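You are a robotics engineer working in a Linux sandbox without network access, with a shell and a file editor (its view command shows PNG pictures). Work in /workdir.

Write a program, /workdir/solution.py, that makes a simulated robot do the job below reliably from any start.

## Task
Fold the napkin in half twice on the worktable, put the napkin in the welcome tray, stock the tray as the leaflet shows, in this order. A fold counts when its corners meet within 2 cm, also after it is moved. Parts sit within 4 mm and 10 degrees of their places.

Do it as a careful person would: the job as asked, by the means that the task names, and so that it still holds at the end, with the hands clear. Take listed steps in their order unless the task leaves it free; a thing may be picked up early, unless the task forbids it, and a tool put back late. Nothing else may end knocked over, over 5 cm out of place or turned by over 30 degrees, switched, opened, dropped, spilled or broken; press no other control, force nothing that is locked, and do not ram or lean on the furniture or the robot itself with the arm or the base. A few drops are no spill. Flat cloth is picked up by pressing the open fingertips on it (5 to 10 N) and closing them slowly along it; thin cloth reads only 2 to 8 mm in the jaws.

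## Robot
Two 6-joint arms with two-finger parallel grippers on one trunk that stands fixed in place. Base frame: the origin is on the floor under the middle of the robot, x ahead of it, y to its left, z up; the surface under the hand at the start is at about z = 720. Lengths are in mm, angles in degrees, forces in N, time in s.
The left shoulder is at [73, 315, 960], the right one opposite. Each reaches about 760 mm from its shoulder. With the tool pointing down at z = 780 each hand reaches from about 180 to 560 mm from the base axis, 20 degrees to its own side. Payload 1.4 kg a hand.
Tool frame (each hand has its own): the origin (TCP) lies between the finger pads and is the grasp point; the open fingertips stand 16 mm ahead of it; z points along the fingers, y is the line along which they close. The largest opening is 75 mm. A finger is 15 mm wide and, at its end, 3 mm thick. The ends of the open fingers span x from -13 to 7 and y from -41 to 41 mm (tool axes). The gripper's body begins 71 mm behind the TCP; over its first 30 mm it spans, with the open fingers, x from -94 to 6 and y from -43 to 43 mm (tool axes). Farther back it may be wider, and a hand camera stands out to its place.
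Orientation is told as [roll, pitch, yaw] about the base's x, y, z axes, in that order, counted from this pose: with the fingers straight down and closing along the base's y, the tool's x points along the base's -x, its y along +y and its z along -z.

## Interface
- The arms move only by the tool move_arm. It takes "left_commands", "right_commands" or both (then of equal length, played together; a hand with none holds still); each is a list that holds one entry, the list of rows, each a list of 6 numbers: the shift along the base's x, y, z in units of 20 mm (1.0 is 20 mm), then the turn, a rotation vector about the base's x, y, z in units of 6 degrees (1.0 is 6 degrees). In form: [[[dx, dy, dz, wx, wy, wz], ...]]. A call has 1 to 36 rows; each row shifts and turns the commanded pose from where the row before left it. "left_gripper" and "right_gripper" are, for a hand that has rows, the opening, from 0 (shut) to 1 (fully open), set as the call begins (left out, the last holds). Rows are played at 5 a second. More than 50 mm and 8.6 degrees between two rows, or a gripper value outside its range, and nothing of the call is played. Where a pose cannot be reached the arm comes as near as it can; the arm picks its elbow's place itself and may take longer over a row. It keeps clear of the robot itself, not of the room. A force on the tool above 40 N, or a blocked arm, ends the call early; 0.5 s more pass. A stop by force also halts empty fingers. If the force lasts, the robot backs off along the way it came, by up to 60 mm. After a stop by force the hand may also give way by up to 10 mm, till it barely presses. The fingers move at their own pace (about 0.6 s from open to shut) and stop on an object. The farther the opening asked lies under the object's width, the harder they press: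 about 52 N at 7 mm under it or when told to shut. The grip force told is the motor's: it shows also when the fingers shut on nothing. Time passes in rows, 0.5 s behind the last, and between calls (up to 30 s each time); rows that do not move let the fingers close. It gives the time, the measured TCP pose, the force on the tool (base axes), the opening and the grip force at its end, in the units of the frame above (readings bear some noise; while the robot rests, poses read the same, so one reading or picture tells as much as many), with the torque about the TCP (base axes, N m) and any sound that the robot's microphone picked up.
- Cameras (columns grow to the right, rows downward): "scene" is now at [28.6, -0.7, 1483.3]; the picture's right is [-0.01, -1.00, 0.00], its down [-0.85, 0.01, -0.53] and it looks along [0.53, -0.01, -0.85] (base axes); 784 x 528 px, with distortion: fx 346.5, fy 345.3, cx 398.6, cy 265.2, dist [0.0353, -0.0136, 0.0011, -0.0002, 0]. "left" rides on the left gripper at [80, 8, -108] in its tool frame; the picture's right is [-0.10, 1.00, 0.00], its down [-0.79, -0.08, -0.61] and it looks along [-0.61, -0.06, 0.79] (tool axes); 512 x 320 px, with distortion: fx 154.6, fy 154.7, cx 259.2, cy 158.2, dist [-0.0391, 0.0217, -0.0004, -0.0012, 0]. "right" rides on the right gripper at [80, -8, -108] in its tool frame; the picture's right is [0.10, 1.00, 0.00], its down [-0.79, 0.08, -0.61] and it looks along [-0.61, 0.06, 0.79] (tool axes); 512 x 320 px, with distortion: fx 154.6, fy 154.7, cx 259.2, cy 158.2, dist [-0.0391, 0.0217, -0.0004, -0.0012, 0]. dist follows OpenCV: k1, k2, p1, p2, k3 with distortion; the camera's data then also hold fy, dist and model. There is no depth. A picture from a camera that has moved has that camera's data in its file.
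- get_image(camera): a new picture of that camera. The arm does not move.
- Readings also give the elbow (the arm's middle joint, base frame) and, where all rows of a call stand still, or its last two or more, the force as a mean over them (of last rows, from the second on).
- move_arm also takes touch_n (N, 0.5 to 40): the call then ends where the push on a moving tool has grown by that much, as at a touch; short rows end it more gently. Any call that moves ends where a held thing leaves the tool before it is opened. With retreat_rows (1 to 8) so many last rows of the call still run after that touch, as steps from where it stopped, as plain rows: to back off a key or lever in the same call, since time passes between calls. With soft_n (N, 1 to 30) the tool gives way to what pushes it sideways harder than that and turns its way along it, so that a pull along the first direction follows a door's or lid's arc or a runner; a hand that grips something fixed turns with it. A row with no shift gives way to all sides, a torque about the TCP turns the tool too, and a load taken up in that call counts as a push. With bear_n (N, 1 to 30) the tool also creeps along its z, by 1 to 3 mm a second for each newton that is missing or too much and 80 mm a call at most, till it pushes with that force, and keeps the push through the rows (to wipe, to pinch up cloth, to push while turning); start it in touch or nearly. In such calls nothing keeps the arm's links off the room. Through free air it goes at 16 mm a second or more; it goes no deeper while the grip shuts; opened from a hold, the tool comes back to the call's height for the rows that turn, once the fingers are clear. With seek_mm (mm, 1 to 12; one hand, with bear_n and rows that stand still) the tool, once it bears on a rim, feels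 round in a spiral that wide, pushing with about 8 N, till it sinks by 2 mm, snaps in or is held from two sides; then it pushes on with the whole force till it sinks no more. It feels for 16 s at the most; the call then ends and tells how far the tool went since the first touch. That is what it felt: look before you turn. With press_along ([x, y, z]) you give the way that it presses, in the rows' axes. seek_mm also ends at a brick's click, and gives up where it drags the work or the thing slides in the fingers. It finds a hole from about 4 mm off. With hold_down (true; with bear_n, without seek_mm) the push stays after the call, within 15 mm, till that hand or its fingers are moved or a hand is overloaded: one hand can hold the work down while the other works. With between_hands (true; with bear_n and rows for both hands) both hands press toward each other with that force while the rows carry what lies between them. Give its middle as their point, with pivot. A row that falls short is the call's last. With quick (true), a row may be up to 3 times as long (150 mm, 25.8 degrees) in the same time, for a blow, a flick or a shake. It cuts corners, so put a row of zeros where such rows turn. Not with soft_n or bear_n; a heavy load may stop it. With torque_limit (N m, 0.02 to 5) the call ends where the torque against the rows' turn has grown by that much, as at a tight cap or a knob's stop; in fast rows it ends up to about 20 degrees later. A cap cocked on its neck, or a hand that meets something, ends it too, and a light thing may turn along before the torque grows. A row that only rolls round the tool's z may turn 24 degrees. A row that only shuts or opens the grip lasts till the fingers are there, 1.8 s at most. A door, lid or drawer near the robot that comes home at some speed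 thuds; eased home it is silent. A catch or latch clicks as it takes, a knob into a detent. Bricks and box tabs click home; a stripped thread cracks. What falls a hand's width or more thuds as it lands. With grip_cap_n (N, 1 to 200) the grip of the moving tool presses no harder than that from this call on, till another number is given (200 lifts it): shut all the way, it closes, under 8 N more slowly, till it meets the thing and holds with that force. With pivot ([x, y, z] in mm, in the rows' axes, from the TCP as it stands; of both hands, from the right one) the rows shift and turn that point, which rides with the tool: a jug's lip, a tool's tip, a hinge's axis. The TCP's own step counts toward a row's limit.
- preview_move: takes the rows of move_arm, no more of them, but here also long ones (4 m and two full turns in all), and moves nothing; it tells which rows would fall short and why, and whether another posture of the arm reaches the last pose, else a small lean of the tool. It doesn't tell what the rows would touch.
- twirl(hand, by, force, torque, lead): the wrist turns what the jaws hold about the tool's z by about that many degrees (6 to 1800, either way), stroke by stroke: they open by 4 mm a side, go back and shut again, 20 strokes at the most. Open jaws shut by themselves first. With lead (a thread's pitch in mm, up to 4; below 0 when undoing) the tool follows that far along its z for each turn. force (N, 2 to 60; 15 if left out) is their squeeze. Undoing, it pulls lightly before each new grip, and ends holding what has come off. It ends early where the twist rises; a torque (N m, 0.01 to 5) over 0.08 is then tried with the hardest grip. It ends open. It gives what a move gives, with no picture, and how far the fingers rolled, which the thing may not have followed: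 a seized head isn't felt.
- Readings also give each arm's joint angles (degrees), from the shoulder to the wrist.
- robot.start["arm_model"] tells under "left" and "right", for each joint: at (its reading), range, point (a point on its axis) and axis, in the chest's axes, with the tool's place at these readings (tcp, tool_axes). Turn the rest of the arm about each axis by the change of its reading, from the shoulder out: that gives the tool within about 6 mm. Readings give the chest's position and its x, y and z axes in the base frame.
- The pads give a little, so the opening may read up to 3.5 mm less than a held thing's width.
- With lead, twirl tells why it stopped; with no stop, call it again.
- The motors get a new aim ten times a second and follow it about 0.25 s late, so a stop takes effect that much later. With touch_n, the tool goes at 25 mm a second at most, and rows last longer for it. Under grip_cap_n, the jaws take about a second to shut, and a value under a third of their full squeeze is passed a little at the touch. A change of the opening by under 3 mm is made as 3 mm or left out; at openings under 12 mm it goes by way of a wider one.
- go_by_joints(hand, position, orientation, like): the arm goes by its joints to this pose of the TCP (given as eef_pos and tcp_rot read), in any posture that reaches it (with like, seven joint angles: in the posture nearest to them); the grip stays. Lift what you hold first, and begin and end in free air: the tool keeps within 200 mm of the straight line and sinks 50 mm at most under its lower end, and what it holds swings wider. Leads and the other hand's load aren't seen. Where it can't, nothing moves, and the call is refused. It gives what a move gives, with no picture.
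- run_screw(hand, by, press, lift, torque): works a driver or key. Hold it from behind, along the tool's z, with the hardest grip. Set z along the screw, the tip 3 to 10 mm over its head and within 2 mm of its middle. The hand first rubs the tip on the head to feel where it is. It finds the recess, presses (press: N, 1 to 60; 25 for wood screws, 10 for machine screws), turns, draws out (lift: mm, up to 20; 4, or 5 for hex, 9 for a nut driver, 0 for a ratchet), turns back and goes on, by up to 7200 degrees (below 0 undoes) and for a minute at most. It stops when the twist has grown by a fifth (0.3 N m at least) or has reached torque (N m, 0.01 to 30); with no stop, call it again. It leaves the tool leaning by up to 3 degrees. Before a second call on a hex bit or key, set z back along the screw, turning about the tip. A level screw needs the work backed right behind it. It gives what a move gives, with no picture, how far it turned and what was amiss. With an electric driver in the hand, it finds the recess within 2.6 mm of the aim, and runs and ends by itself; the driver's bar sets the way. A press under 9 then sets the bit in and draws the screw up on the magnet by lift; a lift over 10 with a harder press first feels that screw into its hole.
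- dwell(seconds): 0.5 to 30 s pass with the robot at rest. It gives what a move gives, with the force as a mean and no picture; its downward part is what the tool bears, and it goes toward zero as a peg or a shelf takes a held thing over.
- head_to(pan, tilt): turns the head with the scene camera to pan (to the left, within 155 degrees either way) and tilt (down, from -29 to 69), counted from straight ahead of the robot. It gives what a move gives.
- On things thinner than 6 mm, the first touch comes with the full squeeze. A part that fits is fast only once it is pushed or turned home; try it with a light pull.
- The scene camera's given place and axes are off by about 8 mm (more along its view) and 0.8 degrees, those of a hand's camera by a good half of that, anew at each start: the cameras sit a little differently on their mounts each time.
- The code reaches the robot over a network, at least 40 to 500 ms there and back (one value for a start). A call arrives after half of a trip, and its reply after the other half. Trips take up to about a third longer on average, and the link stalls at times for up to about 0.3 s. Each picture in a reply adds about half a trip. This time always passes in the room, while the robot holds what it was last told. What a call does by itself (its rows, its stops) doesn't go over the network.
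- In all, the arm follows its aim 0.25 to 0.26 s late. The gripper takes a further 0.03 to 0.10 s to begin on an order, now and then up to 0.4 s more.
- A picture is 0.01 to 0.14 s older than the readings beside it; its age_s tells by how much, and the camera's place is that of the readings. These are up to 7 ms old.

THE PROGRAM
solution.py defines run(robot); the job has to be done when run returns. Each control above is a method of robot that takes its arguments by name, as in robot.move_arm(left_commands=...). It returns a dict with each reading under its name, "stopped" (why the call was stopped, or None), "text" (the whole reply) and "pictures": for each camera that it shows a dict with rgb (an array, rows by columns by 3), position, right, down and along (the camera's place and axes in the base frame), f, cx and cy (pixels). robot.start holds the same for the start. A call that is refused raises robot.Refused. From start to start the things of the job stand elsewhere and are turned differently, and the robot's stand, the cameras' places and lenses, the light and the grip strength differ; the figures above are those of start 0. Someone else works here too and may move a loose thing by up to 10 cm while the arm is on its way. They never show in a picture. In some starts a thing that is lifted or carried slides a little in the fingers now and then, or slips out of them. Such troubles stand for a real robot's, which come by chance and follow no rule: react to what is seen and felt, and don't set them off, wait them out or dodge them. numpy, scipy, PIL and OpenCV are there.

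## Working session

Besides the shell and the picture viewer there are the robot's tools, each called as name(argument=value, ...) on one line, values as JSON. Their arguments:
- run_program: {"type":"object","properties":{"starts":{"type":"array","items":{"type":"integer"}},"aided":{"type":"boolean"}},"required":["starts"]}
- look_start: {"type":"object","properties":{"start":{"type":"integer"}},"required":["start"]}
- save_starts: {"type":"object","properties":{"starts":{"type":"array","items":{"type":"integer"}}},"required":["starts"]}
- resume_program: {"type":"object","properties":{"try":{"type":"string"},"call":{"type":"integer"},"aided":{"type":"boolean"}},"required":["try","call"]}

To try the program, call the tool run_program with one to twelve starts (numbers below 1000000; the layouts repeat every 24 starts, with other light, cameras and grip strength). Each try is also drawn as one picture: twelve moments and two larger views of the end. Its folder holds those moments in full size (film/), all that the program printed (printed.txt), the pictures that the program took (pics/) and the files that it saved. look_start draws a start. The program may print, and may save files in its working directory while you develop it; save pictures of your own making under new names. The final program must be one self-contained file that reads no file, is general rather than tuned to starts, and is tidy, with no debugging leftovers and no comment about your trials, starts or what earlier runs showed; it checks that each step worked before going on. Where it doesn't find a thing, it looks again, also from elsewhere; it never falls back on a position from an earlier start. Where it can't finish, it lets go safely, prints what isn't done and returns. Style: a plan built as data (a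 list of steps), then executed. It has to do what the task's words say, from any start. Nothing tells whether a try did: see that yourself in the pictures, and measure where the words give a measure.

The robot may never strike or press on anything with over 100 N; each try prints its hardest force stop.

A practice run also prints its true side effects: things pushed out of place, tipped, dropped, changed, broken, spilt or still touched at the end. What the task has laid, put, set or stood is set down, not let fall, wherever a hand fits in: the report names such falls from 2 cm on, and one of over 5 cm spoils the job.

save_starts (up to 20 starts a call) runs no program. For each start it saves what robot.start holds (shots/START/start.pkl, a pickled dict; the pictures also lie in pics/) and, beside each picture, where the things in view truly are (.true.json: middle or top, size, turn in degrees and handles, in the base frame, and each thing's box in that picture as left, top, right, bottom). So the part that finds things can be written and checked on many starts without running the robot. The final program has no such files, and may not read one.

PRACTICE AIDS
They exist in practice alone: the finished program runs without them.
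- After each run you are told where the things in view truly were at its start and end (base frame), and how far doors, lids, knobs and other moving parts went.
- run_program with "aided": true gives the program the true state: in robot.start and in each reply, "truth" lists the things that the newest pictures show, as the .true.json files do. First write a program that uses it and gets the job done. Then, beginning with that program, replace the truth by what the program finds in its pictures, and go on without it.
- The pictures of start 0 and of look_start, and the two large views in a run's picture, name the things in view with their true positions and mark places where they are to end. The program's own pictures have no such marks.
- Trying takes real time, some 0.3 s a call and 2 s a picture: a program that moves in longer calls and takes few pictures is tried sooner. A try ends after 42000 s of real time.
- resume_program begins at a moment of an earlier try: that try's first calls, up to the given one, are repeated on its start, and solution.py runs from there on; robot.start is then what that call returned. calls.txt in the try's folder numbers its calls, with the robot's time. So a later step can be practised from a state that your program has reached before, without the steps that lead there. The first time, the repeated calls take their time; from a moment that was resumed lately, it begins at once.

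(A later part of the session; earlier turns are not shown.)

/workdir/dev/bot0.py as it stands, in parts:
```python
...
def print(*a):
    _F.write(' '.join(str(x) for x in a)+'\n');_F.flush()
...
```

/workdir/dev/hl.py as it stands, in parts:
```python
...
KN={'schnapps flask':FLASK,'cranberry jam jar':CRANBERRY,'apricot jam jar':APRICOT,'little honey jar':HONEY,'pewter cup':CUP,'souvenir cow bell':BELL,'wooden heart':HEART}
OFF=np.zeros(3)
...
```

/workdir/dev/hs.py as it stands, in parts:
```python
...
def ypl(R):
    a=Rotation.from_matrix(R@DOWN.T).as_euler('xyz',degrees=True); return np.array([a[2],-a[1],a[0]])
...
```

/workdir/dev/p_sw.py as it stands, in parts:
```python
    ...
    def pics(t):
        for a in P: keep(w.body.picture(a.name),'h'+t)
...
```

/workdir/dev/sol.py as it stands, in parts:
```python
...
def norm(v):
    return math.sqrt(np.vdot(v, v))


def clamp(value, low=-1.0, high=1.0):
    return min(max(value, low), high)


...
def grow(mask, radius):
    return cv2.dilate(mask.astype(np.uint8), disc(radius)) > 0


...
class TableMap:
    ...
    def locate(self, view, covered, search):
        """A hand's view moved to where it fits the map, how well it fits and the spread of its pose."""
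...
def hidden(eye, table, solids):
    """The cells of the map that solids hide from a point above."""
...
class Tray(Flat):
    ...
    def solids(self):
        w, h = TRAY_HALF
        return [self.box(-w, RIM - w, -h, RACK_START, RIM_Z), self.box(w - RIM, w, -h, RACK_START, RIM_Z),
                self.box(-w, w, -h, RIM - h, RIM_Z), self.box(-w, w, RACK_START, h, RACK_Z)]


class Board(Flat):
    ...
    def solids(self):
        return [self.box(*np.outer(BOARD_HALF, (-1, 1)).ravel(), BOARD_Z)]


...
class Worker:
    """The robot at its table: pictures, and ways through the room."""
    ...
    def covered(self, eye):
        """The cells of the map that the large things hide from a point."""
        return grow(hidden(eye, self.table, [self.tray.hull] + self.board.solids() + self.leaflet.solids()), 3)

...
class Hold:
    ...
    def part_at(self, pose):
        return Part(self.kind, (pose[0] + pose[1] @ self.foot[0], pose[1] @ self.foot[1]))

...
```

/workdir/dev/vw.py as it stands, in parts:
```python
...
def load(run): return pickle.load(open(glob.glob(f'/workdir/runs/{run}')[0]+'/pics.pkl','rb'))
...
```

```bash
cd /workdir; cat dev/src/m_napkin.py | sed -n 250,480p; cat dev/p_lab7.py
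```

```text
    def long_slope(self, end, way, length):
        """A slope that starts as far back as there is room."""
        room = end[0] - max(self.table.low[0] - 45, 185) if way[0] > 0 else self.table.low[0] + 345 - end[0]
        start = end - way * min(room / abs(way[0]), 1.4 * length)
        return [start + (length + 60) * Z, start + (length + 15) * Z, (start + end) / 2 + (length / 2 + 10) * Z, end + 5 * Z]

    def was_held(self, bend):
        return any(norm(flat(bend.point - grip)) < 80 for grip in self.grips)

    def two_hand_spreads(self, cloth):
        """Lays that take the napkin by the ends of a hem and draw it out with that hem in front."""
        choices = []
        for merit, start, end in cloth.hems()[:8] if cloth.area > 0.3 * NAPKIN ** 2 else cloth.far_sides():
            if min(start.hold[0][0], end.hold[0][0]) > self.table.low[0] + 15:
                merit -= 250 * (self.was_held(start) and self.was_held(end))
                for side, bends in ((1, (end, start)), (-1, (start, end))):
                    spin = abs(wrap(90 * side - bearing(end.point - start.point)))
                    if spin < 125:
                        choices.append((merit - np.interp(cloth.area / NAPKIN ** 2, [0.5, 0.8], [0.2, 1.2]) * spin - 10 * side, side, bends))
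        for _, side, bends in sorted(choices, key=lambda choice: -choice[0])[:14]:
            wishes = {arm: Pinch(*bend.hold) for arm, bend in zip(self.arms, bends)}
            pinches = self.is_new(wishes) and self.choose_pinches(wishes, 80)
            for place in self.free_places()[:3] if pinches else []:
                end = place + side * (HALF - 8) * X
                if side > 0 and self.dips()[0] > 0:
                    yield self.plan_lay(pinches, self.over_edge(end, NAPKIN - 14, 130), Y, NAPKIN - 8)
                yield self.plan_lay(pinches, self.long_slope(end, side * X, NAPKIN - 14), Y, NAPKIN - 8)

    def is_new(self, wishes):
        """Whether these pinches differ from those that have failed since the napkin last moved."""
        return not any(failed.keys() == wishes.keys() and all(norm(failed[arm].point - wish.point) < 12 for arm, wish in wishes.items())
                       for failed in self.failures)

    def one_hand_spreads(self, cloth):
        """Lays that take the napkin by a sharp tip and draw it out along the diagonal."""
        bends = [bend for bend in cloth.bends() if bend.hold[0][0] > self.table.low[0] + 15]
        for bend in sorted(bends, key=lambda bend: bend.angle - 60 * cloth.squareness(bend) + 80 * self.was_held(bend))[:4]:
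            for arm in sorted(self.arms, key=lambda arm: -arm.side * bend.point[1]):
                wishes = {arm: Pinch(*bend.hold)}
                pinches = self.is_new(wishes) and self.choose_pinches(wishes, 80)
                way = heading(45 * arm.side)
                for place in self.free_places()[:3] if pinches else []:
                    yield self.plan_lay(pinches, self.long_slope(place + 160 * way, way, 1.15 * NAPKIN), Y)

    def spread_once(self, cloth, one_hand=False):
        """Takes some of the folds out of the napkin by hanging it."""
        two, one = self.two_hand_spreads(cloth), self.one_hand_spreads(cloth)
        self.lay(first(itertools.chain(one, two) if one_hand else itertools.chain(two, one), 'the napkin offers no place to take it by'))

    def in_order(self, cloth):
        """The napkin's corners, counter-clockwise, with the side that was last held between the second and the third."""
        corners = cloth.corners()
        k = np.linalg.norm((corners + np.roll(corners, -1, axis=0)) / 2 - np.mean(self.grips, axis=0), axis=1).argmin()
        return np.roll(corners, 1 - k, axis=0)

    def lies_open(self, cloth):
        a, b, c, d = self.in_order(cloth)
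        return (cloth.area > 0.9 * NAPKIN ** 2 and abs(norm(a - d) - NAPKIN) < 10 and min(norm(b - a), norm(c - d)) > NAPKIN - 22
                and abs(unit(b - a + c - d)[0]) > 0.85)

    def over_edge(self, end, hanging, dip):
        """The way for hanging cloth down in front of the table and then over the edge, which strokes it flat."""
        near = self.table.low[0]
        x = max(near - 55, 204)
        return [np.array([x, end[1], TABLE_Z + z]) for x, z in
                ((x, hanging + 45), (x, hanging - dip), (near + 25, 0.6 * (hanging - dip)), (end[0] - 40, 16), (end[0], 6))]

    def dips(self):
        """How far hanging cloth may be let down in front of the table."""
        return (60, -15) if self.table.low[0] > 245 else (-15,)

    def abreast(self, wishes, leans):
        return self.choose_pinches(dict(zip(self.arms, sorted(wishes, key=lambda wish: -wish.point[1]))), 0, leans)

    def lanes(self, wide, long):
        """Middles of free lanes from the table's near edge: roomy ones near the robot's middle first."""
        x, found = self.table.low[0] + long / 2 + 8, []
        for spare, y in itertools.product((60, 30, 10, -10), sorted(range(-220, 221, 5), key=abs)):
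            if all(abs(y - other) >= 20 for other in found) and self.is_free(np.array([x, y, TABLE_Z]), X, long, wide + spare):
                found.append(y)
        return found

    def folds(self, pinches, wide, ahead, roll):
        """Lays that take cloth by its middle line, so that its halves hang side by side."""
        for dip, y, far in itertools.product(self.dips(), self.lanes(wide, ahead), (ahead, 175)) if pinches else ():
            way = self.over_edge(np.array([self.table.low[0] + far, y, TABLE_Z]), HALF - 10, dip)
            widest = norm(pinches[self.left].point - pinches[self.right].point) + 10
            for rolls in ((0, 0, 0, roll, roll), (30, 35, 30, roll, roll), (30, 35, 30, 20, 20)):
                yield self.plan_lay(pinches, way, Y, widest, 1.0, rolls)

    def swivels(self, middle, closed):
        """Ways for both hands to turn the strip under their fingertips, so that one end points at the robot."""
        choices = []
        for angle, way, x, y in itertools.product((60, 75, 90), (1, -1), range(165, 211, 15), range(-140, 141, 20)):
            place, spin = np.array([self.table.low[0] + x, y, TABLE_Z]), wrap(way * angle - bearing(closed))
            choices.append((norm(place - middle) + 3 * (90 - angle) + 0.5 * abs(spin) + 0.5 * abs(y) + x, place, spin, way))
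        for spare, (_, place, spin, way) in itertools.product((12, -10, -30), sorted(choices, key=lambda choice: choice[0])):
            stops = [(middle + t * (place - middle), bearing(closed) + t * spin) for t in np.linspace(0, 1, 7)]
            stops[-1] = place, stops[-1][1] + 5 * np.sign(spin)
            if all(self.is_free(point, heading(yaw), HALF + spare, NAPKIN + spare) for point, yaw in stops[:1:-1]):
                across = HALF / 2 * heading(bearing(closed) + spin)
                if self.abreast(self.across_strip(place + across, place - across), range(20, 46, 5)):
                    yield self.presses(stops)

    def presses(self, stops):
        """The hands' ways for moving the strip through stops of its middle and its heading."""
        ways = {}
        for arm in self.arms:
            points = [point + arm.side * (P['reach'] + 0.5 * k) * heading(yaw + 90) for k, (point, yaw) in enumerate(stops)]
            start = bearing(points[3] - arm.chain.base) - stops[3][1]
            for lean in (0, 10, 20, 30, 40):
                way = [Pinch(point, start + yaw, 20, lean) for point, (_, yaw) in zip(points, stops)]
                if all(self.can_press(arm, pinch) for pinch in way[::-1]):
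                    ways[arm] = way
                    break
            else:
                return None
        apart = all(self.gap({arm: way[k].pose for arm, way in ways.items()}, 20) > ARM_GAP for k in range(len(stops)))
        return ways if apart else None

    def can_press(self, arm, pinch):
        q = arm.joints(shifted(pinch.pose, -8 * Z), margin=9)
        return q is not None and clearance(arm.shape(q, pinch.opening), self.solids()) > 5

    def swivel(self, cloth):
        a, b, c, d = self.in_order(cloth)
        ways = first(self.swivels(cloth.middle, np.cross(unit(c - b + d - a), Z)), 'there is no room to turn the napkin')
        HOOK('plan', {arm: way[0] for arm, way in ways.items()})
        poses = self.approach({arm: way[0] for arm, way in ways.items()})
        self.body.move({arm: [pose] for arm, pose in poses.items()}, pace=8, rest=3, push={arm: -P['fs'] * Z for arm in ways}, pressing=True)
        self.body.move({arm: [pinch.pose for pinch in way[1:]] for arm, way in ways.items()}, pace=14, bear=-P['fs'] * Z)
        self.let_go(self.arms, 20)
        way = ways[self.left]
        self.grips = [np.mean(self.grips, axis=0) + turn(np.radians(way[-1].yaw - way[0].yaw) * Z) @ ((b + c) / 2 - cloth.middle)]

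    def fold_once(self, cloth):
        a, b, c, d = self.in_order(cloth)
        ends = cloth.on_border([a + HALF * unit(b - a), d + HALF * unit(c - d)], unit(b - a + c - d))
        HOOK('ends', ends)
        along = unit(ends[1] - ends[0])
        wishes = [Pinch(end + RIDGE_INSET * way, bearing(along), P['op1'], press=P['f1']) for end, way in zip(ends, (along, -along))]
        lays = (self.folds(self.abreast(wishes, range(least, 41, 5)), NAPKIN, 235, P['roll1']) for least in (10, 20, -25))
        self.lay(first(itertools.chain.from_iterable(lays), 'there is no room to fold the napkin'))

    @staticmethod
    def across_strip(closed, free):
        """Pinches that raise both layers of the strip between a point of its closed edge and one of its hems."""
        across = unit(free - closed)
        return [Pinch(closed + P['insc'] * across, bearing(across), P['opc'], press=P['fc']),
                Pinch(free - P['insf'] * across, bearing(across), P['opf'], press=P['ff'])]

    def fold_again(self, cloth):
        a, b, c, d = self.in_order(cloth)
        closed, free = cloth.on_border([(b + c) / 2, (a + d) / 2], unit(c - b + d - a))
        HOOK('note', ('snap', [round(norm(p - q), 1) for p, q in zip((closed, free), [(b + c) / 2, (a + d) / 2])]))
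        pinches = self.abreast(self.across_strip(closed, free), range(20, 46, 5))
        self.lay(first(self.folds(pinches, HALF, P['ahead2'], P['roll2']), 'there is no room to fold the napkin again'))

    def unfold_strip(self, cloth):
        """Takes the upper layer by its hem and draws the napkin out again."""
        a, b, c, d = self.in_order(cloth)
        inward = unit(b - a + c - d)
        for ends in sorted([(a, d), (d, a)], key=lambda ends: -ends[0][1]):
            along = unit(ends[1] - ends[0])
            side = np.sign(np.cross(along, inward)[2]) * -1
            pinches = self.choose_pinches({arm: Pinch(end + 24 * way + 28 * inward, bearing(along), 36)
                                           for arm, end, way in zip(self.arms, ends, (along, -along))}, 20)
            for place in self.free_places()[:3] if pinches else []:
                yield self.plan_lay(pinches, self.long_slope(place + side * (HALF - 8) * X, side * X, NAPKIN - 14), Y, NAPKIN - 8)

    def unfold_by(self, point):
        """Takes the upper layer at a point and hangs the napkin from there."""
        for arm in sorted(self.arms, key=lambda arm: -arm.side * point[1]):
            pinches = self.choose_pinches({arm: Pinch(point, 0, 34)}, 80)
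            way = heading(45 * arm.side)
            for place in self.free_places()[:3] if pinches else []:
                yield self.plan_lay(pinches, self.long_slope(place + 160 * way, way, 1.2 * NAPKIN), Y)

    def drag_way(self, pinch, middle, tray, way):
        """The stops that draw the folded napkin over the rim, so that it enters the tray along `way`."""
        start, end = pinch.point, tray.bed + 52 * way
        knee = tray.bed - min(190, 0.6 * norm(flat(tray.bed - start))) * way
        t = np.linspace(0, 1, 60)[:, None]
        curve = (1 - t) ** 3 * start + 3 * t * (1 - t) * knee + t ** 3 * end
        marks = np.r_[0, np.cumsum(np.linalg.norm(np.diff(curve, axis=0), axis=1))]
        stops, behind, yaw = [], middle, pinch.yaw
        for last, point in itertools.pairwise(resampled(curve, marks, np.linspace(0, marks[-1], int(marks[-1] / 30) + 2))):
            yaw += wrap(bearing(point - behind) - bearing(last - behind))
            behind = point - unit(flat(point - behind)) * 1.3 * norm(start - middle)
            near = Solid(tray.centre, tray.axes, np.r_[TRAY_HALF, 50]).distance(point)
            stops.append((at_height(point, np.interp(near, [25, 90], [RIM_Z + 14, TABLE_Z + P['low']])), yaw))
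        return stops + [(at_height(end + 6 * way, BED_Z + 8), yaw)]

    def put_in_tray(self, cloth, tray):
        """Takes the folded napkin by the middle of its last fold and draws it into the tray."""
        arm, (a, b, c, d) = self.right, self.in_order(cloth)
        along = unit(c - b)
        inward = np.cross(Z, along)
        wish = Pinch((b + c) / 2 + 8 * inward, bearing(along), 48, press=12, squeeze=P['cap'])
        choices = []
        for (pinch, _), k in itertools.product(self.pinch_options(arm, wish, 10, range(0, 41, 5)), range(4)):
            way = heading(tray.yaw + 90 * k)
            veer = abs(wrap(bearing(way) - bearing(tray.bed - pinch.point)))
            if veer < 75:
                choices.append((pinch.cost + (veer / 40) ** 2 + (wrap(bearing(way) - bearing(-inward)) / 70) ** 2, pinch, way))
        for _, pinch, way in sorted(choices, key=lambda choice: choice[0]):
            stops = self.drag_way(pinch, cloth.middle, tray, way)
            for follow, roll in itertools.product((1.0, 0.7), (20, 0)):
                plan = [{arm: (point, turn(np.radians(roll) * max(0, (i + 4 - len(stops)) / 3) * np.cross(Z, way))
                               @ tool(pinch.yaw + follow * (yaw - pinch.yaw), pinch.lean * max(1 - i / 4, 0)))}
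                        for i, (point, yaw) in enumerate(stops)]
                try:
                    for stop in plan:
                        self.holding(stop, (7.0,))
                except Trouble:
                    continue
                HOOK('plan', {arm: pinch})
                HOOK('note', ('drag', round(bearing(way)), follow, roll, round(stops[-1][1] - pinch.yaw)))
                try:
                    self.pinch({arm: pinch}, P['low'])
                    self.carry(plan[:len(plan) // 3], pace=14, loaded=True)
                    HOOK('hang')
                    self.carry(plan[len(plan) // 3:], pace=14, loaded=True)
                    HOOK('down')
                finally:
                    self.let_go([arm], 26)
                return
        raise Trouble('the tray is out of reach')

HOOK=lambda *a: None
import sys; sys.path.insert(0,'/workdir/dev')
from hs import *
from p_lab4 import look_at,closeups,from_tray
import random
def hk(w):
    def hook(tag,a=None):
        if tag=='plan':
            STATE['P']=a; STATE['pics'][-1].update(poses=[p.pose for p in a.values()],P=dict(P),pinches=list(a.values())); log('PLAN',w.stage,0,0,[(p.point.round(),round(p.yaw),p.lean,p.opening) for p in a.values()]); return
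        if tag=='note': log('NOTE',a); return
        if tag=='ends': STATE['pics'][-1]['ends']=a; return
        if tag in('pressed','shut','lifted') and w.stage: log('  ',tag,*[f'{x.name[0]} open {x.opening} sq {x.squeeze} off {nib_of(x.pose)-p.point} F {x.force}' for x,p in STATE['P'].items()])
        if tag=='hang' and w.stage in(1,2): w.overview(); STATE['pics'][-1].update(tag='hang',stage=w.stage); log(tag.upper(),w.stage,gaps(),OC()[:,2]-720)
    sol.HOOK=hook
def late(): return time.time()-STATE['t0']>LIMIT
def ready(w,c):
    a,b,cc,d=w.in_order(c)
    return c.area>.9*NAPKIN**2 and abs(norm(a-d)-NAPKIN)<12 and min(norm(b-a),norm(cc-d))>NAPKIN-24 and abs(unit(b-a+cc-d)[0])>.85 and c.bluntness().max()<20
def attempt(w,f,*a):
    try: f(*a); return True
    except Trouble as e: log('TROUBLE',e,[x.opening for x in w.arms],[l.split('in ')[-1] for l in traceback.format_exc().split('\n') if 'File' in l][-4:])
def pat(w,c,F):
    oc=OC(); top=oc[oc[:,2].argmax()]; p=at_height(top+8*unit(flat(c.middle-top)),720)
    for A in sorted(w.arms,key=lambda a:-a.side*p[1]):
        Q=w.choose_pinches({A:Pinch(p,bearing(p-A.chain.base),8)},80)
        if Q: break
    else: raise Trouble('no pat')
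    Q[A].point[2]=735
    poses=w.approach(Q); pose=shifted(poses[A],-12*Z)
    w.body.move({A:[pose]},pace=6,rest=3,push={A:-F*Z},pressing=True); w.body.call('dwell',seconds=3); log('PAT',F,nib_of(A.pose)-p,A.force)
    w.body.move({A:[shifted(pose,50*Z)]},pace=12)
def cycle(w,rng):
    log('CYCLE'); best=0; stale=0; skip=False; w.stage=0
    while not late():
        c=look_at(w,'spread'); dump()
        if len(w.grips)==2 and ready(w,c) and not skip:
            save(w,f'flat{STATE["n"]}'); w.stage=1; ok=attempt(w,w.fold_once,c); w.stage=0
            if ok: break
            skip=True; continue
        skip=False; stale=0 if c.area>best+2500 or c.area>.7*NAPKIN**2 else stale+1; best=max(best,c.area); one=stale==3
        if one: best=0
        attempt(w,w.spread_once,c,one)
        if STATE['n']>900: return True
    else: return True
    c=look_at(w,'fold1'); g=sorted(gaps())
    if g[1]>22:
        if late(): return True
        attempt(w,lambda:w.lay(first(w.unfold_strip(c),'no unfold'))); return
    if not attempt(w,w.swivel,c): return
    c=look_at(w,'swivel'); save(w,f'half{STATE["n"]}'); w.stage=2
    if not attempt(w,w.fold_again,c): return
    c=look_at(w,'fold2'); save(w,f'quarter{STATE["n"]}'); closeups(w,'packet'); w.park()
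    if max(gaps())<34 and OC()[:,2].max()>720+13:
        G=w.grips; attempt(w,pat,w,c,rng.choice([10,20])); w.grips=G; c=look_at(w,'pat')
    if max(gaps())<24:
        w.stage=3; attempt(w,w.put_in_tray,c,ttray()); w.park(); w.overview(); STATE['pics'][-1].update(stage=3,what='tray')
        log('SEE tray',gaps(),((OC()-ttray().bed)@ttray().axes).round().tolist()); w.stage=0; closeups(w,'intray')
        if time.time()-STATE['t0']<LIMIT-900: attempt(w,from_tray,w)
        else: return True
    elif time.time()-STATE['t0']<LIMIT-700:
        w.stage=0; m=OC().mean(0); attempt(w,lambda:w.lay(first(w.unfold_by(at_height(m+42*unit(flat(c.middle-m)),723)),'no unfold')))
    else: return True
LIMIT=2300
@guarded
def run(robot):
    w=aided(NapkinWork,robot); hk(w); n=startno(); rng=random.Random(n)
    P.update([dict(opf=72),dict(opf=60)][n//24%2])
    while not late() and not cycle(w,rng): dump()
```

```bash
cd /workdir/dev; cat > t105.py <<'E'
from pv import *
import hl,glob
for r in sorted(glob.glob('/workdir/runs/082*')):
    P=pickle.load(open(r+'/pics.pkl','rb')); W,OFF=pickle.load(open(r+'/before0.pkl','rb')); w=Worker.__new__(Worker); w.__dict__=W
    for p in P:
        if p.get('what')!='inhand' or 'raw' not in p: continue
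        h,v,pose=p['hold'],p['view'],p['tool']; part=h.part_at(pose); out=[]
        t=min([t for t in p['truth'] if KN.get(t['name']) is h.kind and 'centre' in t],key=lambda t:norm(t['centre']-pose[0]),default=None)
        if not t or abs(np.degrees(np.arccos(clamp(part.pose[1][2,2])))-t['tilt'])>9: continue
        for cov in (w.covered(v.p), w.covered(v.p)|grow(hidden(v.p,w.table,part.solids()),3)):
            u,fit,sp=w.table.locate(v,cov,False); m=u.p+u.R@v.R.T@(part.middle-v.p)
            out.append(f"{fit:.2f} {m-t['centre']-OFF} sd {np.sqrt(np.diag(sp))[:3] if sp is not None else 0}")
        print(r[-3:],p['n'],h.kind.name[:4],hl.ypl(pose[1])[1].round(),part.middle-t['centre']-OFF,'|',' | '.join(out))
E
python t105.py | sed 's/  */ /g' | awk 'NR%2==0 || /^831/'
```

```text
810 56 flas -0.0 [ 2.4 1. -0.9] | 0.85 [ 2.3 1.9 -1.5] sd [0.9 2.2 1.9] | 0.88 [ 2.3 1.8 -1.5] sd [0.9 2.3 1.9]
810 100 hone -4.0 [ 2.6 1.8 -1.7] | 0.83 [ 2.6 1.9 -1.6] sd [0.7 1.4 0.8] | 0.84 [ 2.6 1.9 -1.6] sd [0.7 1.4 0.8]
810 178 apri 34.0 [ 4.8 -1.6 -1.1] | 0.83 [ 9.9 1.6 -7.9] sd [2.4 3.3 4.6] | 0.83 [ 9.9 1.6 -7.9] sd [2.4 3.3 4.6]
810 222 cran 52.0 [ 6. -1.3 -6.6] | 0.60 [ 5.4 -0.7 -0.7] sd [3.4 5.8 5.8] | 0.60 [ 5.4 -0.7 -0.7] sd [3.4 5.8 5.8]
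810 275 hear 1.0 [-0.4 2.2 -0.2] | 0.88 [-0.4 2.2 -0.2] sd [0.6 1.1 0.8] | 0.89 [-0.4 2.1 -0.1] sd [0.5 1.1 0.8]
810 314 bell -5.0 [ 1.9 -0.9 2.1] | 0.90 [ 2. -0.9 2.1] sd [0.5 1.1 0.8] | 0.91 [ 2. -0.9 2.1] sd [0.5 1. 0.8]
810 340 bell -3.0 [ 0.9 2.5 -0.2] | 0.93 [ 0.9 2.2 -0.2] sd [0.4 0.9 0.7] | 0.93 [ 0.9 2.2 -0.2] sd [0.4 0.9 0.7]
810 377 bell 0.0 [1.3 1.7 5.1] | 0.87 [1.4 0.3 5. ] sd [0.7 1.5 0.8] | 0.87 [1.4 0.3 5. ] sd [0.7 1.5 0.8]
816 53 flas -13.0 [ 0.1 -0.6 1.7] | 0.87 [0.1 0.5 1.7] sd [0.5 0.8 0.2] | 0.87 [0.1 0.5 1.7] sd [0.5 0.8 0.2]
816 98 hone -6.0 [3.6 0.1 3.4] | 0.91 [3.5 0.4 3.4] sd [1. 2.5 1.2] | 0.91 [3.5 0.4 3.4] sd [1. 2.5 1.2]
816 219 cran 29.0 [ 2.7 -5.6 3.3] | 0.70 [ 1.8 -5.3 3.1] sd [2.6 1.9 1.8] | 0.72 [ 2. -5.2 3.1] sd [2.6 1.9 1.7]
816 251 cran 20.0 [ 0. -7.1 -1.5] | 0.68 [-0.4 -8.1 -1.6] sd [2. 3.3 3.9] | 0.69 [-0.5 -7.8 -1.7] sd [2. 3.3 3.8]
816 271 cran 20.0 [ 1.7 -8. -1.2] | 0.84 [ 0.7 -9.5 0.1] sd [1.8 3.2 3.6] | 0.85 [ 0.6 -9.2 0.3] sd [1.9 3.2 3.7]
816 290 cran 20.0 [ 1.5 -7.8 -2.5] | 0.89 [ 0.2 -9. -0.7] sd [1.7 3.2 3.3] | 0.89 [ 0.3 -9. -0.7] sd [1.8 3.2 3.6]
816 309 cran 20.0 [ 0.6 -7.8 -2.7] | 0.70 [ 0.1 -8.1 -2.4] sd [2. 3.4 3.8] | 0.69 [ 0.4 -8.1 -2.4] sd [2.1 3.4 3.9]
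816 328 cran 20.0 [ 1.1 -8.2 -1.9] | 0.79 [ 1.2 -8.6 -2.8] sd [2. 3.2 3.9] | 0.79 [ 1.2 -8.5 -2.5] sd [2. 3.2 4. ]
818 57 flas 17.0 [ 3.3 -3.2 1.4] | 0.79 [ 3.2 -6.2 1.4] sd [1.5 4.4 3.4] | 0.82 [ 3.7 -3.5 0.4] sd [1.5 4.5 3.4]
831 39 flas 23.0 [-4.1 3.4 9.7] | 0.72 [-4.1 3.5 9.8] sd [0.9 1.5 1.4] | 0.78 [-4.1 3.5 9.9] sd [0.9 1.5 1.4]
831 54 flas -1.0 [-2.9 0.6 -1.3] | 0.87 [-2.9 0.7 -1.4] sd [1. 1.5 1.3] | 0.87 [-2.9 0.8 -1.4] sd [1. 1.5 1.3]
831 92 hone 44.0 [ -6.9 1.9 -12.9] | 0.94 [ -6. 5.8 -15.7] sd [5.9 6.2 6.8] | 0.94 [ -6. 5.8 -15.7] sd [5.9 6.2 6.8]
```

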